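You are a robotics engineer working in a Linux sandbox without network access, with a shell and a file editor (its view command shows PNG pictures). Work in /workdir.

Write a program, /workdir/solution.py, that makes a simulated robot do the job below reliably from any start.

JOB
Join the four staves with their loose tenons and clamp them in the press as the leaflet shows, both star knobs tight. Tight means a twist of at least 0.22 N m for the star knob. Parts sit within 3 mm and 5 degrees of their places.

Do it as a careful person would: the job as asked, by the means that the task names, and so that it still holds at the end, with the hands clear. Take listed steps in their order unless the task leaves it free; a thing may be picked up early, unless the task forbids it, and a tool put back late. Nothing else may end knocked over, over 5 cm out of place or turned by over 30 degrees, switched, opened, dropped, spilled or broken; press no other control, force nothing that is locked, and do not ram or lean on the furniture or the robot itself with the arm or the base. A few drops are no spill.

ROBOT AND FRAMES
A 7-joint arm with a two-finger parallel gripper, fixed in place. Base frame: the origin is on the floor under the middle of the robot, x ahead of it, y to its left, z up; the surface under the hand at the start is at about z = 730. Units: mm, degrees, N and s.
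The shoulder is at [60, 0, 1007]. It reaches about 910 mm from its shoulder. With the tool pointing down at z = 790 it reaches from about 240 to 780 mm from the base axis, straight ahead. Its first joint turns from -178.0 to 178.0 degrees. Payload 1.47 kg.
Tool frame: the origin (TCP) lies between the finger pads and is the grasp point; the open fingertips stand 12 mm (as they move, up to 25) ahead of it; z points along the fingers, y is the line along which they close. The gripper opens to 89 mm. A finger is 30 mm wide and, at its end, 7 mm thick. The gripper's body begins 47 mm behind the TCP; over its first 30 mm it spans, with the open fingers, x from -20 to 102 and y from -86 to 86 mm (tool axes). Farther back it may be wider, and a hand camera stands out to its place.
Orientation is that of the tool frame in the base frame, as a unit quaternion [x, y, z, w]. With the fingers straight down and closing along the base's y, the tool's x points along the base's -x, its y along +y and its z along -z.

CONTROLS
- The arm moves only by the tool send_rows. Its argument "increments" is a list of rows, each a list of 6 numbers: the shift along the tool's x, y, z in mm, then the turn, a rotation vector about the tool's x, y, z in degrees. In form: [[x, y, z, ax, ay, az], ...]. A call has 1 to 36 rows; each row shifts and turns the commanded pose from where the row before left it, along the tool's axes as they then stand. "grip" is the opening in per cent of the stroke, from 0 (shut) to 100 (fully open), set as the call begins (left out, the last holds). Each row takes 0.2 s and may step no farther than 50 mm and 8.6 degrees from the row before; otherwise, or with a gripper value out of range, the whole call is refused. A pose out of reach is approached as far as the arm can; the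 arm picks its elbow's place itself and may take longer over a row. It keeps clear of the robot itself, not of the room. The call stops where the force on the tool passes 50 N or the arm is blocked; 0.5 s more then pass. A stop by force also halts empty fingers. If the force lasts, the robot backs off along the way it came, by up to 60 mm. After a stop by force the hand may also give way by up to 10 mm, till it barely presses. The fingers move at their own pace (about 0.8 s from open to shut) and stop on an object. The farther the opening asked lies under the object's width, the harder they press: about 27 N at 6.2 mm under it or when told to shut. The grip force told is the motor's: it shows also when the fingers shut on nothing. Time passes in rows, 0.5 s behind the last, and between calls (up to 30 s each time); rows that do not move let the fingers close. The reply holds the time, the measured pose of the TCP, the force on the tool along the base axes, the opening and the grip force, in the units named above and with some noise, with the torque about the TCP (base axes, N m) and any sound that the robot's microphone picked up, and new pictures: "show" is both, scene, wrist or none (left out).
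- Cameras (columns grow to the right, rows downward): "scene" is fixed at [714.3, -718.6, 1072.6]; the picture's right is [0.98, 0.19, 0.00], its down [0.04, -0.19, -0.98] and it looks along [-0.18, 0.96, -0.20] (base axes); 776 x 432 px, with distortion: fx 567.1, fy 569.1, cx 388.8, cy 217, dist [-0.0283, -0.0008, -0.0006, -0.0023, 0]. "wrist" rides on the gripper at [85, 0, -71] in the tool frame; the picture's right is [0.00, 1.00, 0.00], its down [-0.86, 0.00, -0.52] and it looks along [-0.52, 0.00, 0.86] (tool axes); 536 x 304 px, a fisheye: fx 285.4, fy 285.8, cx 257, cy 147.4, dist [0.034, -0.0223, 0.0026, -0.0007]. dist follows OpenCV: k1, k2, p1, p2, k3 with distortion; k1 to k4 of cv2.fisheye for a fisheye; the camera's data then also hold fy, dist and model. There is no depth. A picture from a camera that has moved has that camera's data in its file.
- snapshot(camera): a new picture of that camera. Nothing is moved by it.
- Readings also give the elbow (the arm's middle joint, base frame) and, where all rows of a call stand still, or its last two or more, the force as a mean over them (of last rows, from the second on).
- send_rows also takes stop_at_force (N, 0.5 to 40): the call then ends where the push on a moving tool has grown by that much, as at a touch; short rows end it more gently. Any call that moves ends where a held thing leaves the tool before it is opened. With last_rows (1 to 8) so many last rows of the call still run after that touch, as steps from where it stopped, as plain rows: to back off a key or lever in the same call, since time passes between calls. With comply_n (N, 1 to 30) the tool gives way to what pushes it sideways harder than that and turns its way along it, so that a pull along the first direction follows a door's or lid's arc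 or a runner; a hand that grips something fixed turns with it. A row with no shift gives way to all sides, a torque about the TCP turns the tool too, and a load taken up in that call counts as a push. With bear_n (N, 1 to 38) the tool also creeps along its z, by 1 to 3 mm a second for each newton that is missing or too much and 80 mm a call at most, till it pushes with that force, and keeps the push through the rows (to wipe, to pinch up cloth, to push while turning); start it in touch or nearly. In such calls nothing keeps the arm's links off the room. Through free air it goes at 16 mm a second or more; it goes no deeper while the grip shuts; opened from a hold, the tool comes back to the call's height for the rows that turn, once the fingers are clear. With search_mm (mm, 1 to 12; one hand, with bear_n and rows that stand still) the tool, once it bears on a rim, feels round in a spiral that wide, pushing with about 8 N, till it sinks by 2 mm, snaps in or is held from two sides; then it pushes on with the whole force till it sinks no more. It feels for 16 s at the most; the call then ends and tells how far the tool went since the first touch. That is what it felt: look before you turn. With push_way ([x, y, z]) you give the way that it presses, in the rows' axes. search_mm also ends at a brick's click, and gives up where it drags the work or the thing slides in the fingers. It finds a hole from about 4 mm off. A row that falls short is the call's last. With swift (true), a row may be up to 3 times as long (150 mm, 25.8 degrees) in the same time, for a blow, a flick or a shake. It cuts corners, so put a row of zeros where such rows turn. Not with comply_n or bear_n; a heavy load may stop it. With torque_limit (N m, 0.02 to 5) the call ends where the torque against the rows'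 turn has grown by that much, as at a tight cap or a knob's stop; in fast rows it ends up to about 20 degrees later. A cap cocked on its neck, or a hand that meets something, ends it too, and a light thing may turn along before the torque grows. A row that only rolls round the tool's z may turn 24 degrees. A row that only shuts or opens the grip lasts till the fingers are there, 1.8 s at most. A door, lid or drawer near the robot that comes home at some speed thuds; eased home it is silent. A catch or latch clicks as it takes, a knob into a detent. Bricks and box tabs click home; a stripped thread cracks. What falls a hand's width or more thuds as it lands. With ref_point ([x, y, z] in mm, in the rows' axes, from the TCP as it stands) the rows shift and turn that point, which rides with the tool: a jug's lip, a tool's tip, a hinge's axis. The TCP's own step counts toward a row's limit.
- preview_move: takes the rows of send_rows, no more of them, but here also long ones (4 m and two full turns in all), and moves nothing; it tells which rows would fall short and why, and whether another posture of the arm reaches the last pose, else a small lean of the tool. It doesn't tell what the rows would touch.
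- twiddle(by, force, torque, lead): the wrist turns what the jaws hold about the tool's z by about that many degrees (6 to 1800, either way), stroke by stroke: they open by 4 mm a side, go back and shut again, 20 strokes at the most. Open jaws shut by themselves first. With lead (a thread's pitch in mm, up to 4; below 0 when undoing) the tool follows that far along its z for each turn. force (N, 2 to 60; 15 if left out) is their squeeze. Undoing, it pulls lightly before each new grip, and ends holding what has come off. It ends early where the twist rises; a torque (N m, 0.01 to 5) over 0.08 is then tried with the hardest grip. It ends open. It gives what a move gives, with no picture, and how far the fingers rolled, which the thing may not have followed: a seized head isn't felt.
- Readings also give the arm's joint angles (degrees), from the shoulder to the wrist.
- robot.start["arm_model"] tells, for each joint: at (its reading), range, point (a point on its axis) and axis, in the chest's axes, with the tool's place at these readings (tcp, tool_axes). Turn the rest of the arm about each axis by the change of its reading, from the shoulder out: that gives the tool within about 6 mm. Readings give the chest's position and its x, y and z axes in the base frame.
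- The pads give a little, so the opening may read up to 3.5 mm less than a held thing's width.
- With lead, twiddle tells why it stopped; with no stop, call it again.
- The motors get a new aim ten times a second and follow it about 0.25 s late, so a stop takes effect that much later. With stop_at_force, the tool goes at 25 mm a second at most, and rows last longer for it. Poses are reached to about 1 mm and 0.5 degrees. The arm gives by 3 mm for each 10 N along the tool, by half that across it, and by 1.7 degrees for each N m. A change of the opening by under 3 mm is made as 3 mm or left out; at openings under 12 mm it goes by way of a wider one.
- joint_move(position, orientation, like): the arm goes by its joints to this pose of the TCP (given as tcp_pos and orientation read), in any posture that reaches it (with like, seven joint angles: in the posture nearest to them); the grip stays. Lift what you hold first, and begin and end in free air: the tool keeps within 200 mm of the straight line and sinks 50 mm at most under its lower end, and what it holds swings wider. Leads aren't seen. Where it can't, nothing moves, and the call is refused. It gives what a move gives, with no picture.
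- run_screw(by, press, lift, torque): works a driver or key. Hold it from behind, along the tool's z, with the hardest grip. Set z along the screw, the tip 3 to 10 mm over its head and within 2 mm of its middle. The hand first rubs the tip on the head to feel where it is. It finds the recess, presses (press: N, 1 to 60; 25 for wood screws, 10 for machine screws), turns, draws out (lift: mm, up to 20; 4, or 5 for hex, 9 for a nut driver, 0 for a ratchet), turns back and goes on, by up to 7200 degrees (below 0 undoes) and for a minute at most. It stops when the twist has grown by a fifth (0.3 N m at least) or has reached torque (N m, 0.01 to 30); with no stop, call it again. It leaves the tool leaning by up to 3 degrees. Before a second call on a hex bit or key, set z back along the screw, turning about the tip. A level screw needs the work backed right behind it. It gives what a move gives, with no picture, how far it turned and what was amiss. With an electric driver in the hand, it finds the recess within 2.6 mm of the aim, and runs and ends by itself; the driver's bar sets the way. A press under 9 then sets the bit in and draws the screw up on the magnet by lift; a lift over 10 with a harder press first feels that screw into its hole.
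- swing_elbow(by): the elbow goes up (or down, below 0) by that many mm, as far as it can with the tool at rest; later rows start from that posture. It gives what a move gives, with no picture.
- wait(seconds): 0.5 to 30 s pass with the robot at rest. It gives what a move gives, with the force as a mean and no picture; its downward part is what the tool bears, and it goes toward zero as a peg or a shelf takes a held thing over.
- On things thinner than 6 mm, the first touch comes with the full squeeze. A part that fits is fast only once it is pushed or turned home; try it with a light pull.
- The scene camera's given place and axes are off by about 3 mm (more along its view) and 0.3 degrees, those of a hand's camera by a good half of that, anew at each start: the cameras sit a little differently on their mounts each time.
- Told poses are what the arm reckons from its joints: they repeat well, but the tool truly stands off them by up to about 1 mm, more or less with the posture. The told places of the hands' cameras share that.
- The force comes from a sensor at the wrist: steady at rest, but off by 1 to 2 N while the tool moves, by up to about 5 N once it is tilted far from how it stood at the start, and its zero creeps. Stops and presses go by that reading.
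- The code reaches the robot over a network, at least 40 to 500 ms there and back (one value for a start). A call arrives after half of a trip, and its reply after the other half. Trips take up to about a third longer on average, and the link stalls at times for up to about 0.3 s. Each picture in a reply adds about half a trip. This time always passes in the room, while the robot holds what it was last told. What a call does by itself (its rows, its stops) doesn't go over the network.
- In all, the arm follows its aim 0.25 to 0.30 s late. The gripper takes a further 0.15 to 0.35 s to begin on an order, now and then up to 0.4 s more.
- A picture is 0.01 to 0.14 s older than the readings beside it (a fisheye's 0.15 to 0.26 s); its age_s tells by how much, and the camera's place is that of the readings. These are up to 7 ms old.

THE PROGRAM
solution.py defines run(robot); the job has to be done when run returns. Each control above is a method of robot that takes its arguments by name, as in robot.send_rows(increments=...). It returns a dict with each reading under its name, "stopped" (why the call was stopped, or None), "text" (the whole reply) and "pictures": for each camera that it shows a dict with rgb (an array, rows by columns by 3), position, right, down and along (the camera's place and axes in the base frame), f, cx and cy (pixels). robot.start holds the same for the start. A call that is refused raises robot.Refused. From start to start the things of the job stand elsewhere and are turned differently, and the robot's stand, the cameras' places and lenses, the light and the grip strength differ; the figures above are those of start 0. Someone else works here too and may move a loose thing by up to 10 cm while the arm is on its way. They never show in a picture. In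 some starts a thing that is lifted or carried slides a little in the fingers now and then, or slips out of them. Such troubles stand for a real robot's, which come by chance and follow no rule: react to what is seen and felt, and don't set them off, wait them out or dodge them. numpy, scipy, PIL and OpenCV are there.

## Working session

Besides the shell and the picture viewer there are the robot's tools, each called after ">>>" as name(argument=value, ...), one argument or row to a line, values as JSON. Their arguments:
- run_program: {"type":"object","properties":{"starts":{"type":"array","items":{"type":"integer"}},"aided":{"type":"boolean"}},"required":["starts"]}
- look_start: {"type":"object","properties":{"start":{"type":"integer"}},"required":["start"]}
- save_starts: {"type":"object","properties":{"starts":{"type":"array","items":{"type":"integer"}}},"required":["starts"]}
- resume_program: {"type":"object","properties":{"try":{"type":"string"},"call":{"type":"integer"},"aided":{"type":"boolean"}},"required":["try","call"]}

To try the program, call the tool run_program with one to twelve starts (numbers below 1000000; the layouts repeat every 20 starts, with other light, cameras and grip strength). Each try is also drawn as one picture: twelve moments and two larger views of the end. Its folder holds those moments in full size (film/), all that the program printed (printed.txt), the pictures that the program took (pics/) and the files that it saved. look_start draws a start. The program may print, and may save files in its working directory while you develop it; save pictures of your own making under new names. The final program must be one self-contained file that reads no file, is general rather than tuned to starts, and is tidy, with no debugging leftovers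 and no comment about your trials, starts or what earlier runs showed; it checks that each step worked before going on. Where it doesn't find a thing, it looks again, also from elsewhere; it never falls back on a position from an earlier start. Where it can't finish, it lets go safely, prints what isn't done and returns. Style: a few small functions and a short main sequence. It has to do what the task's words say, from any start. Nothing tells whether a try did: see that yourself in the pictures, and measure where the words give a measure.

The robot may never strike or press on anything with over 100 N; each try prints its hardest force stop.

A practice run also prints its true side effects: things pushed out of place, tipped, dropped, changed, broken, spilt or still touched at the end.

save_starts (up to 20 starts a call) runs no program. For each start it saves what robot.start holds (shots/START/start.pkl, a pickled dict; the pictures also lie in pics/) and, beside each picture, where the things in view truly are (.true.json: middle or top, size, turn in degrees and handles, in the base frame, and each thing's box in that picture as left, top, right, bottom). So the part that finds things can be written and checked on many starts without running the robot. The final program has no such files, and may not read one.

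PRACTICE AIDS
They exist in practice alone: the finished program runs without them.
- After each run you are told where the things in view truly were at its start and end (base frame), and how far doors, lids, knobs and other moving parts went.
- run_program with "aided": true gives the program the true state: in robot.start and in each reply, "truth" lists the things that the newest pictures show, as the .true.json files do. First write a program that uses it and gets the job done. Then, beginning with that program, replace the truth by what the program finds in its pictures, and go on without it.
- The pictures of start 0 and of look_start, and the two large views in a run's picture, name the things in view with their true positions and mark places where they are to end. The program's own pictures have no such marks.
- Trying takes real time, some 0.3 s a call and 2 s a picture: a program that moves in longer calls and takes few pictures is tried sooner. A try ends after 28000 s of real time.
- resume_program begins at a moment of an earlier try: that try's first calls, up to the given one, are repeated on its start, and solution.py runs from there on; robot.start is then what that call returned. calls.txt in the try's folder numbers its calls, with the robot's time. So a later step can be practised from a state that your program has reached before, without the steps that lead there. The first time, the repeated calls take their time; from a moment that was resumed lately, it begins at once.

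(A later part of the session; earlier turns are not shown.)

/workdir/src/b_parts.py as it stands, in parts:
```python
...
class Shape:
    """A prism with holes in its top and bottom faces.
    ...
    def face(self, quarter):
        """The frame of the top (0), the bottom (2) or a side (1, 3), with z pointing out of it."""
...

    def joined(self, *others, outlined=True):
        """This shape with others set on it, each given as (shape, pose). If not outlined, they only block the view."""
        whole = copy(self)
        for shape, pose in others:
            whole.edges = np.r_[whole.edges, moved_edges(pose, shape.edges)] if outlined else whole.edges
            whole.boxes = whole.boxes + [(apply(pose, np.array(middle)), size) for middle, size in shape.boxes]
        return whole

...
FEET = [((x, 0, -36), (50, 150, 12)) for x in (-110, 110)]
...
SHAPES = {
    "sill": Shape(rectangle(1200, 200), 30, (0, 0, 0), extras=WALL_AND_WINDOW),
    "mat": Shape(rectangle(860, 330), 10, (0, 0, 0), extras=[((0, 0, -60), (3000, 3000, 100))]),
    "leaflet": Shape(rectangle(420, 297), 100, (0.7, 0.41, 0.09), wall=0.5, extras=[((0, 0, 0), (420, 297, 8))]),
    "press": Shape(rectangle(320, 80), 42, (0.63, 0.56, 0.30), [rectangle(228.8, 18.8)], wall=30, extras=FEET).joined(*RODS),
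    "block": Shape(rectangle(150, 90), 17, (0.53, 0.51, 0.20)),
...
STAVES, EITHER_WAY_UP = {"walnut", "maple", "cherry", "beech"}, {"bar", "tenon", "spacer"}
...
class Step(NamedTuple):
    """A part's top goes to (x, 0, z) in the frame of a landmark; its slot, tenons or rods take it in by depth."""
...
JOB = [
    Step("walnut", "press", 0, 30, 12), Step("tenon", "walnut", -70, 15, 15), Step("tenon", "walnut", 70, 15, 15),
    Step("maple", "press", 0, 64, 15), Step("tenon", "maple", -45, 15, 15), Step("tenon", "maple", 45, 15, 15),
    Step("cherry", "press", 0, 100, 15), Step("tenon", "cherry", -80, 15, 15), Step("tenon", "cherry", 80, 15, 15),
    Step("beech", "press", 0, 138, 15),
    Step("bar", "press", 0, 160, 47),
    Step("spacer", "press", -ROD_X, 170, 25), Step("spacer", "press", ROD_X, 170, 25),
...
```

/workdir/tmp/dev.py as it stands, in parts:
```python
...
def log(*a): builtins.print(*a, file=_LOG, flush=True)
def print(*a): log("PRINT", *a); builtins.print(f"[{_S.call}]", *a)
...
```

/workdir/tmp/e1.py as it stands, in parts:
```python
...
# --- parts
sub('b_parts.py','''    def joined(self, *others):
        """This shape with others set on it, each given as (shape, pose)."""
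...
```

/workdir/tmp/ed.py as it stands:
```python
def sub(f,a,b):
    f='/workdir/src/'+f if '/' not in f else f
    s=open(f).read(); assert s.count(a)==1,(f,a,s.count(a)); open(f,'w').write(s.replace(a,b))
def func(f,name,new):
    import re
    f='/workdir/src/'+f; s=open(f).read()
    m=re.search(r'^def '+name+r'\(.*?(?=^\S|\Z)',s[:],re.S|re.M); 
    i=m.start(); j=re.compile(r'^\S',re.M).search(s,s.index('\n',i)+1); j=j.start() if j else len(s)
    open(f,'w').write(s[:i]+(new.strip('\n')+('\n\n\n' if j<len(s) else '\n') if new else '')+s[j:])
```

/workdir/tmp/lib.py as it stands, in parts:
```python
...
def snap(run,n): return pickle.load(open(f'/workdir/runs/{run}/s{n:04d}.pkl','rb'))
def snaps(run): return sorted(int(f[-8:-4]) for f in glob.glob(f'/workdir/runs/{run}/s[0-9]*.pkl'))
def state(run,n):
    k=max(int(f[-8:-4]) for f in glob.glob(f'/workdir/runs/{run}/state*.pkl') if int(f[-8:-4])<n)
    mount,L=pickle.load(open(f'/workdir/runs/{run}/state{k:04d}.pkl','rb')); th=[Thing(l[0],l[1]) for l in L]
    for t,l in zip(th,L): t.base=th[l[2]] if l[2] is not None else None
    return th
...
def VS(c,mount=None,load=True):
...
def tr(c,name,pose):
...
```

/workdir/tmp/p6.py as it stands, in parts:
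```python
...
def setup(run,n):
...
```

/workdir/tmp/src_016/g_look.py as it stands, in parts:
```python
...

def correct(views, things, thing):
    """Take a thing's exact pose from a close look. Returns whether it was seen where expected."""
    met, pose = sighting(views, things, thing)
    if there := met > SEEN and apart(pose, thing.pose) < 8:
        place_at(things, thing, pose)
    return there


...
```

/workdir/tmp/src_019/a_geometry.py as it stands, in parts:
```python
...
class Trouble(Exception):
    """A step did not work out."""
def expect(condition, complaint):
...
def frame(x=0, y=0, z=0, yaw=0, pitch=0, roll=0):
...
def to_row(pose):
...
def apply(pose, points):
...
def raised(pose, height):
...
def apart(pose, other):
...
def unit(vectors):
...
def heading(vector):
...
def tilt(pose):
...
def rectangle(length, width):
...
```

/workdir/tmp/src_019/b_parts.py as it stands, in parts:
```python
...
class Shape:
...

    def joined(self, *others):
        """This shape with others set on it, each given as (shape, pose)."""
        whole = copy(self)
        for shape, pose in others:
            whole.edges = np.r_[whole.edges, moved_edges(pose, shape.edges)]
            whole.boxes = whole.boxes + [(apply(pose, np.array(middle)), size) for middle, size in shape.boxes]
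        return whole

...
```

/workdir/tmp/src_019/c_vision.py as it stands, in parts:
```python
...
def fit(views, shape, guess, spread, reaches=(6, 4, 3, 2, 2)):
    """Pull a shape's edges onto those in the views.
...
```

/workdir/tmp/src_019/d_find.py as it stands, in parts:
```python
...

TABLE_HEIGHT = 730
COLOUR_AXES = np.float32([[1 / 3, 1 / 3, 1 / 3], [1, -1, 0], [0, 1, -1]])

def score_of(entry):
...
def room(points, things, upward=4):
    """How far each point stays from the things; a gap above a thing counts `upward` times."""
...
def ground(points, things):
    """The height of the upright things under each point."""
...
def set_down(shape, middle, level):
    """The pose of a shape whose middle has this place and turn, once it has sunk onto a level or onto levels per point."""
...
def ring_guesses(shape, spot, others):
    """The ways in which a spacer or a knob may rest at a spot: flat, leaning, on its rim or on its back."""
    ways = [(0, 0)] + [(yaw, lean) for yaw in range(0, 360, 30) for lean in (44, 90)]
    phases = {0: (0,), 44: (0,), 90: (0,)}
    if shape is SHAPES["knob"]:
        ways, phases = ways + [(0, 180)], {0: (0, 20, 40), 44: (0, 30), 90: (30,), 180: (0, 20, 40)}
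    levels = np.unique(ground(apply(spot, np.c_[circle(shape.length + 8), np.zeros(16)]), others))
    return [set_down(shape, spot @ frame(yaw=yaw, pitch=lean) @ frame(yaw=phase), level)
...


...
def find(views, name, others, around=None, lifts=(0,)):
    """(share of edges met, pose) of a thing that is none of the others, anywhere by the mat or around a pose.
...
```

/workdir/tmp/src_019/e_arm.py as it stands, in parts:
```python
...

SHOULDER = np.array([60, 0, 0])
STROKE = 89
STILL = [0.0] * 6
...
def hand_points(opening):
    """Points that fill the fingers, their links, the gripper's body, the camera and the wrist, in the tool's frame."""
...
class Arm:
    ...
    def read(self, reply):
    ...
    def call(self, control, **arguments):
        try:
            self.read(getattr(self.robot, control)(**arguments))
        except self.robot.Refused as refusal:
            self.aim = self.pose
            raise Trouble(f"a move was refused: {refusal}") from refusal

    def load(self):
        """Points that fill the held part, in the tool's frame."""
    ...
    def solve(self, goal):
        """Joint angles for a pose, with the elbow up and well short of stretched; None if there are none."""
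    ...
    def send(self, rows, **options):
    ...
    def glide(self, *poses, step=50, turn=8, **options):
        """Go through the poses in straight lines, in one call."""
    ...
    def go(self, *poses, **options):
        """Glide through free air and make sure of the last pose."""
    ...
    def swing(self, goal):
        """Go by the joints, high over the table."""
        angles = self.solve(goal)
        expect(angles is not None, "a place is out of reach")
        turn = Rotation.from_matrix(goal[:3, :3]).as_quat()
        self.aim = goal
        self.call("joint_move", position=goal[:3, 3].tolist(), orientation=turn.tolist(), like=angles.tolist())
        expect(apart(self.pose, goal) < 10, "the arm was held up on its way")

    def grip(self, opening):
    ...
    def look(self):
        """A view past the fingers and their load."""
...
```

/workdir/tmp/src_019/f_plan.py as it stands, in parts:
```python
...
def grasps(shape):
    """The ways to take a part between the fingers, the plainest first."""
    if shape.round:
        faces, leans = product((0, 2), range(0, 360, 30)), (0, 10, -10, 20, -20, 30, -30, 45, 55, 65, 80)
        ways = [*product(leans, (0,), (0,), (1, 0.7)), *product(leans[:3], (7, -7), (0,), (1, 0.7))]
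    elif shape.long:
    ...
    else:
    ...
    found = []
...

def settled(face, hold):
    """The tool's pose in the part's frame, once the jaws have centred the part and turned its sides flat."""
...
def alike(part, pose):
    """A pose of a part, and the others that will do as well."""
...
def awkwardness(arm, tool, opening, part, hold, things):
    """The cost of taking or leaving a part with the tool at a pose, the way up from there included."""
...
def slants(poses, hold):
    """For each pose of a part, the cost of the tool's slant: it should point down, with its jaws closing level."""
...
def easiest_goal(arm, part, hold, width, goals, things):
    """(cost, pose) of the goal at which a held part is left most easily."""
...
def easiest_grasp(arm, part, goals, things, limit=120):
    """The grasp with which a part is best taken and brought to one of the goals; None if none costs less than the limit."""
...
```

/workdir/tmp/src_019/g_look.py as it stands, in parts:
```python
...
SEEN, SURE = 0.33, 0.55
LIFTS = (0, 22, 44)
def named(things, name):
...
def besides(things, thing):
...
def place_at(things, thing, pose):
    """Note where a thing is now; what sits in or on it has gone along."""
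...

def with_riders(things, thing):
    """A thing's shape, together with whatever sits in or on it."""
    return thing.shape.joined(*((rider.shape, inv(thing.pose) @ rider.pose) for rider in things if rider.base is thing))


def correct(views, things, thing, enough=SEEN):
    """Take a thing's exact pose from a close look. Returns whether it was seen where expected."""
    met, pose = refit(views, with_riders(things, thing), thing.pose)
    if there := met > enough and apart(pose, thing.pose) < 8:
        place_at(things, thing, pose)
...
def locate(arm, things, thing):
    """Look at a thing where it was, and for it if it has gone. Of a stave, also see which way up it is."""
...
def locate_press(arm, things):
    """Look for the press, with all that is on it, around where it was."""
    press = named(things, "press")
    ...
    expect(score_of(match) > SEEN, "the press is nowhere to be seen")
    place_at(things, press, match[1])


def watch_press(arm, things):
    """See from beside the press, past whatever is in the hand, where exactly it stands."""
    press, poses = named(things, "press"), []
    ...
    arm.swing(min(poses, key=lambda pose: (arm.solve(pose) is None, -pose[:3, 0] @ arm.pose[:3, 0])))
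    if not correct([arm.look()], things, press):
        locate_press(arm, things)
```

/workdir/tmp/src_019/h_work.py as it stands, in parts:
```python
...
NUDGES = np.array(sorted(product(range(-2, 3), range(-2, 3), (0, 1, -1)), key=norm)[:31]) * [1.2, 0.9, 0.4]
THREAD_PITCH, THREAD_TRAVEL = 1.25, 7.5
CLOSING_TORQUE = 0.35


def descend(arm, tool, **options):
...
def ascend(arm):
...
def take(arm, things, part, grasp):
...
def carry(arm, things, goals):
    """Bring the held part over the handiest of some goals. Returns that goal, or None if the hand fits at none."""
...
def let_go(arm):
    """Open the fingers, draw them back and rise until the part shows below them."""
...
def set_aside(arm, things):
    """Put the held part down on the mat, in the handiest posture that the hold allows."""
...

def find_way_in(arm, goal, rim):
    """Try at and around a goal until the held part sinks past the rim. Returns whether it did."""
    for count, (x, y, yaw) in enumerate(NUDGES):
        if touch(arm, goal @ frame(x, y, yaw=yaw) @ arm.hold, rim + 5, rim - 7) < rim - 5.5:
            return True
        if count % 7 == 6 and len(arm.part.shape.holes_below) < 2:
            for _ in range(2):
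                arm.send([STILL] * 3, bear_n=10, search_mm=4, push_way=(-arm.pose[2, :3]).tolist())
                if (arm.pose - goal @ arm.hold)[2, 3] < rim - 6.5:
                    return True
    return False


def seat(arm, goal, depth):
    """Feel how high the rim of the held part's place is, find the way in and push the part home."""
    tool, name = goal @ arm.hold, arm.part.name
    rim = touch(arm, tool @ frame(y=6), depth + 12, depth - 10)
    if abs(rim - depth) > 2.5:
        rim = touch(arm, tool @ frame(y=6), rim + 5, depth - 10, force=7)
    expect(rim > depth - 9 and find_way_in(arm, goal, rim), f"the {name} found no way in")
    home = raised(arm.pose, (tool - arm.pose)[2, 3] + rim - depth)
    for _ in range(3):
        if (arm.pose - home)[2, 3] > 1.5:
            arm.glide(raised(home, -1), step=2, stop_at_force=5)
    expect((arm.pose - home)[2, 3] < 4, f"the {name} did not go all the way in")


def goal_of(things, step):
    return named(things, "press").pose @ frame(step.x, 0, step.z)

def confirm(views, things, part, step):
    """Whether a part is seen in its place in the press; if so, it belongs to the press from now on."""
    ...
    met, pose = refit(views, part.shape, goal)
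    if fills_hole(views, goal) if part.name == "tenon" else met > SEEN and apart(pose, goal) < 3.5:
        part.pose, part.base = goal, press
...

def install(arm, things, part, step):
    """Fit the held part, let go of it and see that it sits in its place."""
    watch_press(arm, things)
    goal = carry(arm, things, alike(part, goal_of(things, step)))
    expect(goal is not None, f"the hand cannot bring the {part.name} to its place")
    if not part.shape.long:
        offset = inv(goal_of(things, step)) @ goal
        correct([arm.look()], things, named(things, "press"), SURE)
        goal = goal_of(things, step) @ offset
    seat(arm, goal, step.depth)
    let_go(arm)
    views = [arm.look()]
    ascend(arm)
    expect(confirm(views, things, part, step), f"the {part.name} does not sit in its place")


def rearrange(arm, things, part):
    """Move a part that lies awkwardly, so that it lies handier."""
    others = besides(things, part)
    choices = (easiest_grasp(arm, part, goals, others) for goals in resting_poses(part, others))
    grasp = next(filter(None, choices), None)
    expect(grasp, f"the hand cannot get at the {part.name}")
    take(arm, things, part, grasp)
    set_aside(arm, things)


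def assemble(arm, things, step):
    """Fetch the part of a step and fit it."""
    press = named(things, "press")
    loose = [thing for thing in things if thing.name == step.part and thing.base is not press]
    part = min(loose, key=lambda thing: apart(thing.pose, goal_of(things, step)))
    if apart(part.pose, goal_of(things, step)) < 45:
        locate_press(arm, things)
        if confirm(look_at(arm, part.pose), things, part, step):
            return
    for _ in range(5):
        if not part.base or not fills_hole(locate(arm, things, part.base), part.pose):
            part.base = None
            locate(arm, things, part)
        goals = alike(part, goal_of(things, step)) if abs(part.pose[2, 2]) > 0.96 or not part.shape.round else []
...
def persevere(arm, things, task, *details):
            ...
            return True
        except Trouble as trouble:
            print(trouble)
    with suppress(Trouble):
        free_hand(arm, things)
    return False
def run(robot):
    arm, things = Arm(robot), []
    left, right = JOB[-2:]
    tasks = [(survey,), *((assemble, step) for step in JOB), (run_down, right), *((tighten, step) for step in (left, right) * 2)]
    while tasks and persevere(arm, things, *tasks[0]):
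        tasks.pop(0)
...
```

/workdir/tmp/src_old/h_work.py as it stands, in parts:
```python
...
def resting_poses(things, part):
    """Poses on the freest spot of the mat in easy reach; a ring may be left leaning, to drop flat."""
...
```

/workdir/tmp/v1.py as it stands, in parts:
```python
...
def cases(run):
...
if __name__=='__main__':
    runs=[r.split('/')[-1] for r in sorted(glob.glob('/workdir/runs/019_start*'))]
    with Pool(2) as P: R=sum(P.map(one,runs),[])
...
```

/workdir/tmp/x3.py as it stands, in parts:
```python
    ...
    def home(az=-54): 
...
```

```bash
cd /workdir/tmp; cat > e2.py <<'E'
from ed import *
sub('b_parts.py','''    def joined(self, *others, outlined=True):
        """This shape with others set on it, each given as (shape, pose). If not outlined, they only block the view."""
''','''    def joined(self, *others):
        """This shape with others set on it, each given as (shape, pose)."""
''')
sub('b_parts.py',' if outlined else whole.edges','')
func('g_look.py','with_riders','''
def with_riders(things, thing):
    """A thing's shape, partly hidden by whatever sits in or on it."""
    shape = thing.shape.joined(*((rider.shape, inv(thing.pose) @ rider.pose) for rider in things if rider.base is thing))
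    shape.edges = thing.shape.edges
    return shape
''')
sub('g_look.py','def correct(views, things, thing, enough=SEEN):','def correct(views, things, thing):')
sub('g_look.py','met > enough and','met > SEEN and')
sub('g_look.py','''    """Look for the press, with all that is on it, around where it was."""''','''    """Look for the press around where it was. Returns the views."""''')
sub('g_look.py','''    place_at(things, press, match[1])
''','''    place_at(things, press, match[1])
    return views
''')
sub('g_look.py','''    """See from beside the press, past whatever is in the hand, where exactly it stands."""''','''    """See from beside the press, past whatever is in the hand, where exactly it stands. Returns the views."""''')
sub('g_look.py','''    if not correct([arm.look()], things, press):
        locate_press(arm, things)
''','''    views = [arm.look()]
    return views if correct(views, things, press) else locate_press(arm, things)
''')
# --- arm
sub('e_arm.py','''        try:
            self.read(getattr(self.robot, control)(**arguments))
        except self.robot.Refused as refusal:
            self.aim = self.pose
            raise Trouble(f"a move was refused: {refusal}") from refusal
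''','''        self.read(getattr(self.robot, control)(**arguments))
''')
sub('e_arm.py','''        """Go by the joints, high over the table."""
        angles = self.solve(goal)
        expect(angles is not None, "a place is out of reach")
        turn = Rotation.from_matrix(goal[:3, :3]).as_quat()
        self.aim = goal
        self.call("joint_move", position=goal[:3, 3].tolist(), orientation=turn.tolist(), like=angles.tolist())
        expect(apart(self.pose, goal) < 10, "the arm was held up on its way")
''','''        """Go by the joints, high over the table. Close to the robot's own body the last bit goes in a straight line."""
        turn, outward = Rotation.from_matrix(goal[:3, :3]).as_quat(), unit((goal[:3, 3] - SHOULDER)[:2])
        for shift in range(0, 150, 30):
            self.aim = stop = frame(*shift * outward) @ goal
            with suppress(self.robot.Refused):
                if (angles := self.solve(stop)) is not None:
                    self.call("joint_move", position=stop[:3, 3].tolist(), orientation=turn.tolist(), like=angles.tolist())
                    expect(apart(self.pose, stop) < 10, "the arm was held up on its way")
                    return self.go(goal) if shift else None
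        raise Trouble("a place is out of reach")
''')
sub('h_work.py','''        except Trouble as trouble:
            print(trouble)
    with suppress(Trouble):
''','''        except (Trouble, arm.robot.Refused) as trouble:
            print(trouble)
            arm.aim = arm.pose
    with suppress(Trouble, arm.robot.Refused):
''')
sub('d_find.py','''    levels = np.unique(''','''    spot = frame(*spot[:3, 3], heading(spot[:3, 3] - SHOULDER))
    levels = np.unique(''')
sub('e_arm.py','SHOULDER = np.array([60, 0, 0])\n','')
sub('d_find.py','TABLE_HEIGHT = 730\n','TABLE_HEIGHT, SHOULDER = 730, np.array([60, 0, 0])\n')
# --- seating
func('h_work.py','touch','''
def touch(arm, tool, start, end, force):
    """Lower the held part gently, between two heights of the tool over a pose. Returns the height at which it rests."""
    above = raised(tool, start)
    arm.glide(raised(arm.pose, max(0, (above - arm.pose)[2, 3])), above, step=2.5)
    arm.glide(raised(tool, end), step=1.5, stop_at_force=force)
    return (arm.pose - tool)[2, 3]


def feel_round(arm):
    """Bear down on the held part and move it round until it sinks."""
    arm.send([STILL] * 3, bear_n=10, search_mm=4, push_way=(-arm.pose[2, :3]).tolist())
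    arm.aim = arm.pose
''')
func('h_work.py','find_way_in','''
def find_way_in(arm, goal, rim):
    """Try at and around a goal until the held part sinks past the rim. Returns whether it did.

    The bar is touched more lightly than it takes to tip it in the fingers: tipped, it would lock on a rod.
    """
    force = 1.5 if arm.part.name == "bar" else 2.5
    for count, (x, y, yaw) in enumerate(NUDGES):
        touch(arm, goal @ frame(x, y, yaw=yaw) @ arm.hold, rim + 5, rim - 7, force)
        if not arm.stopped:
            return True
        if count % 7 == 6 and len(arm.part.shape.holes_below) < 2:
            feel_round(arm)
            if (arm.pose - goal @ arm.hold)[2, 3] < rim - 5:
                return True
    return False


def push_home(arm, level):
    """Push the held part on until the tool is down to a level, working it loose where it sticks."""
    for attempt in range(7):
        gap = arm.pose[2, 3] - level
        if gap > 3 and attempt in (2, 4, 5):
            feel_round(arm)
        elif gap > 1.5:
            arm.glide(raised(arm.pose, -gap - 1), step=2, stop_at_force=5)
    expect(arm.pose[2, 3] - level < 4, f"the {arm.part.name} did not go all the way in")
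''')
func('h_work.py','seat','''
def seat(arm, goal, depth):
    """Feel how high the rim of the held part's place is, find the way in and push the part home."""
    tool = goal @ arm.hold
    rim = touch(arm, tool @ frame(y=6), depth + 12, depth - 10, 2.5)
    if abs(rim - depth) > 2.5:
        rim = touch(arm, tool @ frame(y=6), rim + 5, depth - 10, 7)
    expect(rim > depth - 9 and find_way_in(arm, goal, rim), f"the {arm.part.name} found no way in")
    push_home(arm, tool[2, 3] + rim - depth)
''')
sub('h_work.py','named(things, "press").pose @ frame(step.x, 0, step.z)','named(things, step.landmark).pose @ frame(step.x, 0, step.z)')
func('h_work.py','install','''
def install(arm, things, part, step):
    """Fit the held part, let go of it and see that it sits in its place."""
    views = watch_press(arm, things)
    goal = carry(arm, things, alike(part, goal_of(things, step)))
    expect(goal is not None, f"the hand cannot bring the {part.name} to its place")
    turn = inv(goal_of(things, step)) @ goal
    correct(views + [arm.look()], things, named(things, step.landmark))
    seat(arm, goal_of(things, step) @ turn, step.depth)
    let_go(arm)
    views = [arm.look()]
    ascend(arm)
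    expect(confirm(views, things, part, step), f"the {part.name} does not sit in its place")
''')
func('h_work.py','rearrange','''
def rearrange(arm, things, part):
    """Move a part that lies awkwardly, so that it lies handier. If it is hemmed in, move a neighbour instead."""
    points = apply(part.pose, part.shape.points())
    loose = [(room(points, [thing], 1).min(), thing) for thing in things if thing.shape.bite and not thing.base and thing is not part]
    for thing in [part] + [thing for gap, thing in sorted(loose, key=score_of) if gap < 70]:
        if thing is not part:
            locate(arm, things, thing)
        others = besides(things, thing)
        for goals in resting_poses(thing, others):
            if grasp := easiest_grasp(arm, thing, goals, others):
                take(arm, things, thing, grasp)
                return set_aside(arm, things)
    raise Trouble(f"the hand cannot get at the {part.name}")


def draw_near(arm, things):
    """Fetch the parts that lie far out, while the arm still gets past the press to them."""
    for part in things:
        if part.shape.bite and not part.base and norm((part.pose[:3, 3] - SHOULDER)[:2]) > FAR_OUT:
            locate(arm, things, part)
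            rearrange(arm, things, part)
''')
sub('h_work.py','CLOSING_TORQUE = 0.35\n','CLOSING_TORQUE = 0.35\nFAR_OUT = 770\n')
sub('h_work.py','''    left, right = JOB[-2:]
    tasks = [(survey,), *((assemble, step) for step in JOB), (run_down, right), *((tighten, step) for step in (left, right) * 2)]
''','''    left, right = CLAMP[-2:]
    tasks = [(survey,), *((assemble, step) for step in BOARD), (draw_near,), *((assemble, step) for step in CLAMP),
             (run_down, right), *((tighten, step) for step in (left, right) * 2)]
''')
sub('b_parts.py','JOB = [','BOARD = [')
sub('b_parts.py','''    Step("bar", "press"''',''']
CLAMP = [
    Step("bar", "press"''')
E
python e2.py; sed -i 's/^NAME=/JOB=BOARD+CLAMP\nNAME=/' lib.py; grep -n "JOB" *.py | grep -v "^e[0-9]" | cut -c1-80 | head -20; cat mock.py | head -70
```

```text
lib.py:5:JOB=BOARD+CLAMP
mock.py:54:for task in [*((assemble,s) for s in JOB),(run_down,JOB[-1]),*((tight
p1.py:40:    for step in JOB:
r1.py:6:    press=named(things,'press'); step=JOB[11] if name=='spacer' else JOB
sol_015.py:176:JOB = [
sol_015.py:891:    for step in JOB:
sol_016.py:201:JOB = [
sol_016.py:1098:    tasks = [(survey,), *((assemble, step) for step in JOB), *((
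x2.py:44:    w = named(things, "walnut"); w.pose, w.base = goal_of(things, JOB[0
x2.py:45:    tool = get(JOB[2])
import lib,p1
from p1 import *
import random
class Mock:
    class Refused(Exception): pass
    def __init__(s,n): s.start=pickle.load(open(f'/workdir/shots/{n%20}/start.pkl','rb')); s.pose=rigid(Rotation.from_quat(s.start['orientation']).as_matrix(),s.start['tcp_pos']); s.op=89; s.n=0; s.w=0; s.turn=0
    def reply(s,stop=None):
        s.n+=1; a=s.arm.solve(s.pose)
        if a is None: print('unreachable',s.pose[:3,3]); a=s.arm.angles
        return dict(orientation=Rotation.from_matrix(s.pose[:3,:3]).as_quat(),tcp_pos=s.pose[:3,3],opening=s.op,finger_force=27*(s.g==0),stopped=stop,**{'joint angles':a})
    g=100; seat=None; lim=[4100,200,0,0,0,0]
    def wait(s,seconds): return s.reply()
    def joint_move(s,position,orientation,like): s.pose=rigid(Rotation.from_quat(orientation).as_matrix(),position); return s.reply()
    def send_rows(s,increments,grip=None,**k):
        assert len(increments)<=36,len(increments)
        if grip is not None: s.g=grip; s.op=max(grip*.89,s.w if grip==0 else 0)
        for r in increments:
            assert norm(r[:3])<=50 and (norm(r[3:])<=8.6 or r[3:5]==[0,0]),r
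            s.pose=s.pose@from_row(np.array(r,float))
            if 'torque_limit' in k:
                s.turn+=r[5]
                if s.turn>s.lim[0]: s.turn=0; s.lim.pop(0); return s.reply('torque grew')
        if k.get('stop_at_force')==3: s.pose=raised(s.pose,-4); return s.reply('force')
        if k.get('stop_at_force') and s.arm.part and s.seat:
            tool,depth=s.seat; d=to_row(inv(tool)@s.pose); h=(s.pose-tool)[2,3]
            floor=depth if k['stop_at_force']!=5 and (abs(d[1])>4 or random.random()<.6) else 0
            if h<floor: s.pose=raised(s.pose,floor-h); return s.reply('force')
        if 'bear_n' in k and random.random()<.5: s.pose=raised(s.pose,-7); return s.reply('sank')
        return s.reply()
n=int(sys.argv[1]); things=world(n); r=Mock(n); arm=r.arm=Arm(r)
arm.walls=[Thing('sill',things[0].pose@SILL_FROM_MAT)]
s0=lib.seat
def st(arm,goal,depth):
    r.seat=goal@arm.hold,depth
    try: s0(arm,goal,depth)
    finally: r.seat=None
lib.seat=st
class VV: camera=np.eye(4); shows_mat=True
Arm.look=lambda s:VV
lib.refit=lambda v,s,g:(.8,g); lib.find=lambda v,n,o,a=None,l=0:(.8,a); lib.fills_hole=lambda v,p:True; lib.darkness_of_holes=lambda *a:0
c0=lib.close_on
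def c(arm,things,part,grasp): r.w=grasp.width; return c0(arm,things,part,grasp)
lib.close_on=c
if len(sys.argv)>2:
    m=named(things,'maple'); m.pose=set_down(m.shape,m.pose@frame(roll=float(sys.argv[2])),740)
    t=things[-1]; t.base=None; t.pose=set_down(t.shape,things[0].pose@frame(150,-60,yaw=40,roll=90),740)
    b=named(things,'bar'); b.pose=set_down(b.shape,b.pose@frame(roll=90),740)
e0=lib.easiest_grasp
def e(arm,part,*a):
    t0=time.time(); g=e0(arm,part,*a)
    if not g or g.cost>3: print('  ',part.name,f't{tilt(part.pose):.0f}',g and f'lean {180-tilt(g.hold):.0f} cost {g.cost:.0f} w{g.width}',f'{time.time()-t0:.1f}s')
    return g
lib.easiest_grasp=e
for task in [*((assemble,s) for s in JOB),(run_down,JOB[-1]),*((tighten,s) for s in JOB[-2:]*2)]:
    if not persevere(arm,things,*task): print('FAILED',task)
print(r.n,'calls',[round(t.pose[2,3],1) for t in things if t.name=='knob'])
```

```bash
cd /workdir/tmp; sed -i 's/rim + 5, rim - 7, force)/rim + 5, rim - 6, force)/' ../src/h_work.py; python w1.py knob 019_start3{00,03,11,15,18} | grep -v "==\|hold"; cat > v5.py <<'E'
from v1 import *
def one(run):
    cv2.setNumThreads(1); ns=snaps(run); things=state(run,130 if run[-3:]!='312' else 60); P=named(state(run,min(int(f[-8:-4]) for f in glob.glob(f'/workdir/runs/{run}/state*.pkl') if f[-8:-4]!='0000')+1),'press').pose
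    cs=[snap(run,n) for n in ns if n<48]; m0=cs[0]['mount']; cs=[c for c in cs if np.allclose(c['mount'],m0)]
    cal=[c for c in cs if norm(apply(inv(P),c['tool'][:3,3])[:2]*[1,6])<45]; sw=cs[:[id(c) for c in cs].index(id(cal[0]))]
    rod=SHAPES['press']; bare=Shape(rectangle(320, 80), 42, (0.63, 0.56, 0.30), [rectangle(228.8, 18.8)], wall=30, extras=FEET+rod.boxes[3:])
    s=f'{run[-3:]} {len(sw)} {len(cal)}'
    for sh in (bare,rod):
        SHAPES['press']=sh
        met,p=find([VS(c) for c in sw],'press',things[:2])
        m,p2,cor=fit([VS(c) for c in cal],sh,P,[5,5,2,.01,.01,2,3,3,3,.3,.3,.3],(8,6,4,3,2,2,2))
        s+=f'\n   find {met:.2f} {apart(p,P):.1f} cal {m:.2f} {to_row(cor)} {tr(cal[0],"press",p2)}'
    return s
runs=[r.split('/')[-1] for r in sorted(glob.glob('/workdir/runs/019_start*'))]
with Pool(2) as P: print('\n'.join(P.map(one,runs)))
E
python v5.py
```

```text
       6.7 6.3 6.6 6.5 6.3 6.3 6.0 6.4 S(1.4,2.0,-1.3) 
       8.1 8.3 6.6 8.4 8.2 0.9 
       6.7 -0.1 
       6.6 6.5 5.9 6.5 6.4 6.5 -0.3 
       6.5 -1.1 
       7.2 -0.6 
       6.7 0.1 
       6.8 0.2 
       6.5 -0.2 
       4.8 4.7 3.7 -2.9 
300 8 6
   find 0.68 3.0 cal 0.88 [-0.18  2.55 -1.65 -0.11  0.33 -0.26] [ 1.01  1.42 -1.81 -0.28]
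   find 0.63 3.4 cal 0.79 [-0.19  1.59 -1.28 -0.25  0.33 -0.27] [ 0.97  1.41 -1.36 -0.29]
303 11 4
   find 0.66 2.2 cal 0.91 [ 0.17 -1.34 -2.28 -0.18  0.32 -0.08] [-0.19  0.92 -0.05  0.02]
   find 0.63 2.2 cal 0.84 [ 0.16 -1.07 -2.04 -0.15  0.32 -0.06] [-0.18  0.9   0.25  0.02]
305 11 4
   find 0.73 2.8 cal 0.91 [-1.03  1.04  1.72  0.1   0.46 -0.35] [ 0.25  0.03 -0.14 -0.25]
   find 0.68 2.7 cal 0.83 [-1.    1.59  1.7   0.17  0.46 -0.36] [ 0.19  0.03 -0.16 -0.25]
306 10 5
   find 0.61 5.2 cal 0.93 [-0.09  4.61  1.11 -0.13  0.02 -0.15] [-0.11 -0.   -0.57  0.11]
   find 0.56 5.1 cal 0.84 [-0.02  4.4   1.18 -0.15  0.01 -0.16] [-0.11 -0.01 -0.48  0.1 ]
307 12 3
   find 0.68 3.0 cal 0.91 [ 0.25  1.2  -0.59 -0.11  0.12 -0.07] [ 0.54  0.9  -0.65 -0.03]
   find 0.64 3.0 cal 0.81 [ 0.26  1.03 -0.49 -0.17  0.11 -0.09] [ 0.27  0.92 -0.58 -0.04]
310 10 5
   find 0.63 2.5 cal 0.92 [-0.97  1.78  2.06 -0.13  0.11 -0.17] [ 0.28  0.06 -0.41 -0.03]
   find 0.59 2.3 cal 0.85 [-0.96  1.81  2.05 -0.13  0.11 -0.17] [ 0.32  0.07 -0.39 -0.03]
311 10 5
   find 0.73 3.7 cal 0.89 [ 1.55  2.67  3.01  0.05  0.05 -0.06] [-0.46 -0.32  0.01 -0.22]
   find 0.67 3.8 cal 0.79 [ 1.56  3.12  2.88  0.1   0.05 -0.09] [-0.43 -0.33 -0.09 -0.24]
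312 10 5
   find 0.79 2.8 cal 0.92 [-0.18 -2.4   1.95  0.11  0.12 -0.11] [ 0.06 -0.32  1.04 -0.02]
   find 0.75 2.9 cal 0.84 [-0.2  -2.33  1.92  0.12  0.12 -0.1 ] [ 0.07 -0.32  1.02 -0.03]
313 9 6
   find 0.82 0.6 cal 0.90 [-1.13 -0.34 -1.19  0.03  0.03  0.14] [1.13 0.36 0.16 0.19]
   find 0.75 0.6 cal 0.83 [-1.1  -0.21 -1.12  0.06  0.02  0.14] [1.2  0.36 0.37 0.19]
315 9 6
   find 0.74 1.7 cal 0.90 [-0.62 -1.08 -2.97 -0.19  0.23  0.14] [-0.41 -0.29 -1.02  0.01]
   find 0.68 1.7 cal 0.81 [-0.62 -0.84 -2.98 -0.15  0.23  0.13] [-0.41 -0.29 -1.02  0.  ]
318 9 6
   find 0.74 1.4 cal 0.90 [-0.39  1.   -0.73 -0.05 -0.   -0.14] [-0.84  1.03 -0.51  0.18]
   find 0.67 1.4 cal 0.80 [-0.38  0.98 -0.74 -0.05 -0.   -0.15] [-0.83  1.03 -0.49  0.16]
319 9 6
   find 0.78 1.5 cal 0.90 [-0.98 -1.55  0.58 -0.05  0.22  0.05] [-0.37  0.56  0.24 -0.  ]
   find 0.70 1.5 cal 0.80 [-0.96 -1.34  0.56 -0.02  0.22  0.05] [-0.38  0.57  0.25 -0.01]
```

```bash
cd /workdir/tmp; cat > v6.py <<'E'
from v1 import *
def one(run):
    cv2.setNumThreads(1); ns=snaps(run); P=named(state(run,min(int(f[-8:-4]) for f in glob.glob(f'/workdir/runs/{run}/state*.pkl') if f[-8:-4]!='0000')+1),'press').pose
    cs=[snap(run,n) for n in ns if n<48]; m0=cs[0]['mount']; cs=[c for c in cs if np.allclose(c['mount'],m0)]
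    cal=[c for c in cs if norm(apply(inv(P),c['tool'][:3,3])[:2]*[1,6])<45]
    rod=SHAPES['press']; bare=Shape(rectangle(320, 80), 42, (0.63, 0.56, 0.30), [rectangle(228.8, 18.8)], wall=30, extras=FEET+rod.boxes[3:])
    top=copy(rod); top.edges=rod.edges[(rod.edges[:,0,2]>1)|(np.abs(np.abs(rod.edges[:,0,0])-138)>5)|(np.abs(rod.edges[:,0,1])>5)]
    s=f'{run[-3:]} {len(cal)}'; held=[snap(run,n) for n,st,k in cases(run) if st in STAVES]
    for sh in (bare,rod,top):
        m,p2,cor=fit([VS(c) for c in cal],sh,P,[5,5,2,.01,.01,2,3,3,3,.3,.3,.3],(8,6,4,3,2,2,2)); mv=[]
        for c in held:
            g=c['tool']@inv(c['hold']); met,p,_=fit([VS(c,m0@cor,load=False)],SHAPES[c['held']],g,[3,3,4,0.5,3,1],(8,6,4,3,2,2))
            if met>.45: mv.append(to_row(inv(c['tool'])@p@inv(g)@c['tool'])[1])
        s+=f' | {to_row(cor)[[0,1,3,4]]} y {np.median(mv) if mv else 9:.2f}'
    return s
runs=[r.split('/')[-1] for r in sorted(glob.glob('/workdir/runs/019_start*'))]
with Pool(2) as P: print('\n'.join(P.map(one,runs)))
E
python v6.py
```

```text
300 6 | [-0.18  2.55 -0.11  0.33] y -0.15 | [-0.19  1.59 -0.25  0.33] y -0.17 | [-0.19  1.46 -0.26  0.33] y -0.17
303 4 | [ 0.17 -1.34 -0.18  0.32] y -0.26 | [ 0.16 -1.07 -0.15  0.32] y -0.29 | [ 0.18 -1.19 -0.17  0.32] y -0.27
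305 4 | [-1.03  1.04  0.1   0.46] y -0.34 | [-1.    1.59  0.17  0.46] y -0.32 | [-0.99  1.59  0.17  0.46] y -0.30
306 5 | [-0.09  4.61 -0.13  0.02] y 0.02 | [-0.02  4.4  -0.15  0.01] y 0.08 | [-0.07  4.3  -0.17  0.01] y 0.05
307 3 | [ 0.25  1.2  -0.11  0.12] y -0.87 | [ 0.26  1.03 -0.17  0.11] y -0.85 | [ 0.26  1.05 -0.16  0.12] y -0.85
310 5 | [-0.97  1.78 -0.13  0.11] y -0.08 | [-0.96  1.81 -0.13  0.11] y -0.07 | [-0.94  1.83 -0.13  0.11] y -0.06
311 5 | [1.55 2.67 0.05 0.05] y -0.32 | [1.56 3.12 0.1  0.05] y -0.31 | [1.55 3.11 0.1  0.06] y -0.32
312 5 | [-0.18 -2.4   0.11  0.12] y 9.00 | [-0.2  -2.33  0.12  0.12] y 9.00 | [-0.21 -2.37  0.12  0.13] y 9.00
313 6 | [-1.13 -0.34  0.03  0.03] y -0.16 | [-1.1  -0.21  0.06  0.02] y -0.13 | [-1.11  0.02  0.08  0.03] y -0.14
315 6 | [-0.62 -1.08 -0.19  0.23] y -0.15 | [-0.62 -0.84 -0.15  0.23] y -0.14 | [-0.62 -0.72 -0.14  0.23] y -0.14
318 6 | [-0.39  1.   -0.05 -0.  ] y -0.12 | [-0.38  0.98 -0.05 -0.  ] y -0.09 | [-0.38  0.77 -0.08 -0.  ] y -0.10
319 6 | [-0.98 -1.55 -0.05  0.22] y -0.32 | [-0.96 -1.34 -0.02  0.22] y -0.28 | [-0.97 -1.3  -0.01  0.22] y -0.28
```

```bash
cd /workdir/tmp; cat > e3.py <<'E'
from ed import *
sub('h_work.py','''    force = 1.5 if arm.part.name == "bar" else 2.5
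    for count, (x, y, yaw) in enumerate(NUDGES):
        touch(arm, goal @ frame(x, y, yaw=yaw) @ arm.hold, rim + 5, rim - 6, force)
        if not arm.stopped:
            return True
''','''    tips = arm.part.name == "bar"
    for count, (x, y, yaw) in enumerate(NUDGES):
        height = touch(arm, goal @ frame(x, y, yaw=yaw) @ arm.hold, rim + 5, rim - 7, 1.5 if tips else 2.5)
        if height < rim - 5.5 and not (tips and arm.stopped):
            return True
''')
E
python e3.py; cat > p8.py <<'E'
from p6 import *
def fix(things):
    for t in things:
        if t.name=='leaflet': pass
    return things
def chain(arm,things,part,step):
    for k in range(6):
        others=besides(things,part); t0=time.time()
        goals=alike(part,goal_of(things,step)) if abs(part.pose[2,2])>.96 or not part.shape.round else []
        if g:=easiest_grasp(arm,part,goals,others,40): print('  direct',g.cost); return True
        points = apply(part.pose, part.shape.points())
        loose = [(room(points, [thing], 1).min(), thing) for thing in things if thing.shape.bite and not thing.base and thing is not part]
        def go():
          for thing in [part] + [thing for gap, thing in sorted(loose, key=score_of) if gap < 70]:
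            others=besides(things,thing)
            for tier,goals in enumerate(resting_poses(thing,others)):
                if g:=easiest_grasp(arm,thing,goals,others):
                    b,goal=easiest_goal(arm,thing,settled(g.face,g.hold),g.width,goals,others)
                    print('  move',thing.name,'tier',tier,f'lean {180-tilt(g.hold):.0f} w{g.width} c{g.cost:.0f} b{b:.0f}',goal[:3,3],f'{time.time()-t0:.1f}s'); thing.pose=goal
                    if (thing.name,tier) in (('spacer',1),('knob',1),('bar',1)): thing.pose=frame(*goal[:2,3],740+thing.shape.height,heading(goal[:,0]))
                    return True
        if not go(): print('  STUCK'); return False
if __name__=='__main__':
    run='019_start305'; arm,things=setup(run,590); part=[t for t in things if t.name=='spacer' and not t.base][0]
    for ns in ((594,597),(600,603),range(606,650,3)):
        met,p=find([VS(snap(run,n)) for n in ns],'spacer',besides(things,part),frame(340,100,740) if len(ns)==2 else None,LIFTS); print(met,p[:3,3],tilt(p))
        if len(ns)==2 and met>.4: part.pose=p
    chain(arm,things,part,JOB[12])
    run='019_start312'; arm,things=setup(run,60); part=named(things,'walnut')
    met,part.pose=find([VS(snap(run,n)) for n in (70,73)],'walnut',besides(things,part),part.pose); chain(arm,things,part,JOB[0])
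    run='019_start319'; arm,things=setup(run,361); part=max([t for t in things if t.name=='spacer'],key=lambda t:t.pose[0,3]); part.pose=frame(*part.pose[:3,3],heading(part.pose[:3,3]-SHOULDER)); chain(arm,things,part,JOB[12])
E
python p8.py
```

```text
0.8183742482185377 [386.37 101.55 751.92] 89.9999999852085
0.8505364517582017 [394.97  99.97 751.92] 90.00000019671893
0.34600911476017215 [792.36 148.01 741.92] 89.99999996111718
  STUCK
  move beech tier 0 lean 0 w18.0 c4 b0 [ 346.49 -489.8   777.23] 4.0s
  move walnut tier 1 lean 45 w42.0 c11 b0 [455.   271.93 853.23] 1.2s
  move walnut tier 0 lean 45 w18.0 c11 b0 [455.   270.42 781.23] 4.5s
  direct 0.0
  direct 11.25
```

```bash
cd /workdir/tmp; python - <<'E'
from ed import *
sub('f_plan.py','(0, 10, -10, 20, -20, 30, -30, 45, 55, 65, 80)','(0, 10, -10, 20, -20, 30, -30, 45, 55, 65, -65, 80, -80)')
E
python p8.py | tail -9 | head -4; cat > p9.py <<'E'
from p6 import *
import p8,io,contextlib,re
def steps(run):
    return [(int(m[2]),m[1]) for l in open(f'/workdir/runs/{run}/log.txt') if (m:=re.match(r"==== assemble \(Step\(part='(\w+)'.*@call (\d+)",l))]
def trial(seed):
    cv2.setNumThreads(1); rng=np.random.default_rng(seed); run='019_start3'+rng.choice(['00','03','11','15','18'])
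    S=steps(run); name=sys.argv[1]; k=rng.choice([i for i,(n,p) in enumerate(S) if p==name or (name=='stave' and p in STAVES)]); arm,things=setup(run,S[k][0]+1); step=JOB[k]; press=named(things,'press')
    part=min((t for t in things if t.name==step.part and t.base is not press),key=lambda t:apart(t.pose,goal_of(things,step))); part.base=None; others=besides(things,part); mat=things[0]
    start=part.pose[:3,3].copy()
    for _ in range(500):
        near=rng.random()<.5
        c=start[:2]+rng.normal(0,25,2) if near else apply(press.pose,np.array([rng.uniform(-220,220),rng.uniform(-170,110),0]))[:2]
        yaw=heading(part.pose[:,0])+rng.normal(0,8) if near and part.shape.long else heading(press.pose[:,0])+rng.normal(0,15) if part.shape.long else rng.uniform(0,360)
        if part.shape.round: o=frame(yaw=yaw,pitch=rng.choice([0,90,180]) if name=='spacer' else rng.choice([0,180,45,180]))
        else: o=frame(yaw=yaw,roll=90 if name=='tenon' else rng.choice([0,90,-90,90,180]))
        p=set_down(part.shape,frame(*c)@o,0); lv=ground(apply(p,part.shape.points()),others)
        if np.ptp(lv)>1: continue
        p=raised(p,lv[0]+.01)
        if room(apply(raised(p,1),part.shape.points()),others,1).min()>.5 and lv[0]<790: break
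    part.pose=p; o=io.StringIO(); t0=time.time()
    with contextlib.redirect_stdout(o): ok=p8.chain(arm,things,part,step)
    q=apply(inv(press.pose),p[:3,3])
    return ok,f'{seed} {run[-3:]} {part.name} at {q.round()} tilt {tilt(p):.0f} yaw {heading((inv(press.pose)@p)[:,0 if not part.shape.round else 2]):.0f} moves {o.getvalue().count("move")} {time.time()-t0:.0f}s',o.getvalue().count("move")
if __name__=='__main__':
    with Pool(2) as P: R=P.map(trial,range(int(sys.argv[2])),1)
    print(sys.argv[1],sum(bool(r[0]) for r in R),'/',len(R),'moves',np.bincount([r[2] for r in R if r[0]])); [print('  ',r[1]) for r in R if not r[0]]
E
for n in spacer knob tenon; do timeout 190 python p9.py $n 24; done
```

```text
0.8183742482185377 [386.37 101.55 751.92] 89.9999999852085
0.8505364517582017 [394.97  99.97 751.92] 90.00000019671893
0.34600911476017215 [792.36 148.01 741.92] 89.99999996111718
  STUCK
spacer 21 / 24 moves [16  5]
   0 318 spacer at [417.  95. -30.] tilt 90 yaw -22 moves 0 2s
   8 315 spacer at [411.  57. -30.] tilt 90 yaw -143 moves 1 8s
   16 311 spacer at [211. -20. -30.] tilt 90 yaw -46 moves 0 3s
knob 24 / 24 moves [ 3  4 14  3]
tenon 21 / 24 moves [ 0 14  7]
   11 300 tenon at [291.  25. -22.] tilt 90 yaw 98 moves 6 46s
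   21 303 tenon at [-118.   17.    3.] tilt 90 yaw 87 moves 0 1s
   22 315 tenon at [168.  58. -39.] tilt 90 yaw 64 moves 0 1s
```

```bash
cd /workdir/tmp; cat > p10.py <<'E'
from p8 import *
def why2(arm,things,part,n=12):
    others=besides(things,part); out=[]
    for g in grasps(part.shape):
        hold=g.face@g.hold; tool=part.pose@hold
        if slants(part.pose,hold)[0]==np.inf: continue
        a=arm.solve(tool); P=apply(tool,hand_points(g.opening))
        if a is None: out.append((-1,f'lean {180-tilt(g.hold):.0f} unreachable')); continue
        J=arm.chain(a)[1]; limbs=np.r_[np.linspace(J[3],J[5],8),np.linspace(J[6],apply(tool,np.array([0,0,-247])),4)]
        h=min((room(P,[t]).min(),t.name) for t in others); l=min((room(limbs,[t],1).min()-58,t.name) for t in others)
        aw=awkwardness(arm,tool,g.opening,part,hold,others) if min(h[0],l[0])>=2 else np.inf
        tiers=[score_of(easiest_goal(arm,part,settled(g.face,g.hold),g.width,goals,others)) for goals in G] if aw<np.inf else ''
        out.append((min(h[0],l[0]),f'lean {180-tilt(g.hold):.0f} tool tilt {180-tilt(tool):.0f} camz {tool[2,0]:.2f} c{g.cost:.0f} s{slants(part.pose,hold)[0]} op{g.opening} hand {h[0]:.0f} {h[1]} limb {l[0]:.0f} {l[1]} aw {aw:.0f} {tiers}'))
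    print('\n'.join(s for _,s in sorted(out,reverse=True)[:n]))
run='019_start305'; arm,things=setup(run,590); part=[t for t in things if t.name=='spacer' and not t.base][0]
part.pose=find([VS(snap(run,n)) for n in (600,603)],'spacer',besides(things,part),frame(340,100,740),LIFTS)[1]
G=list(resting_poses(part,besides(things,part))); why2(arm,things,part)
arm,things=setup('019_start318',692); press=named(things,'press'); part=[t for t in things if t.name=='spacer'][0]
part.pose=set_down(part.shape,press.pose@frame(417,95,yaw=-22,pitch=90),740); print(part.pose[:3,3],named(things,'block').pose[:3,3]); G=list(resting_poses(part,besides(things,part))); why2(arm,things,part,5)
E
python p10.py
```

```text
lean 80 tool tilt 31 camz 0.15 c30 s20.0 op35.0 hand 0 cherry limb 54 bar aw inf 
lean 80 tool tilt 31 camz 0.15 c30 s20.0 op35.0 hand 0 cherry limb 20 bar aw inf 
lean 80 tool tilt 31 camz 0.15 c26 s20.0 op46.0 hand 0 cherry limb 54 bar aw inf 
lean 80 tool tilt 31 camz 0.15 c26 s20.0 op46.0 hand 0 cherry limb 20 bar aw inf 
lean 80 tool tilt 31 camz 0.15 c24 s20.0 op35.0 hand 0 cherry limb 52 bar aw inf 
lean 80 tool tilt 31 camz 0.15 c24 s20.0 op35.0 hand 0 cherry limb 18 bar aw inf 
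lean 80 tool tilt 31 camz 0.15 c20 s20.0 op46.0 hand 0 cherry limb 52 bar aw inf 
lean 80 tool tilt 31 camz 0.15 c20 s20.0 op46.0 hand 0 cherry limb 18 bar aw inf 
lean 80 tool tilt 31 camz -0.15 c30 s20.0 op35.0 hand 0 mat limb 54 bar aw inf 
lean 80 tool tilt 31 camz -0.15 c30 s20.0 op35.0 hand 0 mat limb 20 bar aw inf 
lean 80 tool tilt 31 camz -0.15 c26 s20.0 op46.0 hand 0 mat limb 54 bar aw inf 
lean 80 tool tilt 31 camz -0.15 c26 s20.0 op46.0 hand 0 mat limb 20 bar aw inf 
[832.22  79.32 752.  ] [702.89 130.5  757.49]
lean 80 tool tilt 31 camz 0.15 c30 s20.0 op35.0 hand 0 mat limb 91 block aw inf 
lean 80 tool tilt 31 camz 0.15 c30 s20.0 op35.0 hand 0 block limb 66 bar aw inf 
lean 80 tool tilt 31 camz 0.15 c26 s20.0 op46.0 hand 0 mat limb 91 block aw inf 
lean 80 tool tilt 31 camz 0.15 c26 s20.0 op46.0 hand 0 block limb 66 bar aw inf 
lean 80 tool tilt 31 camz 0.15 c24 s20.0 op35.0 hand 0 mat limb 90 block aw inf 
```

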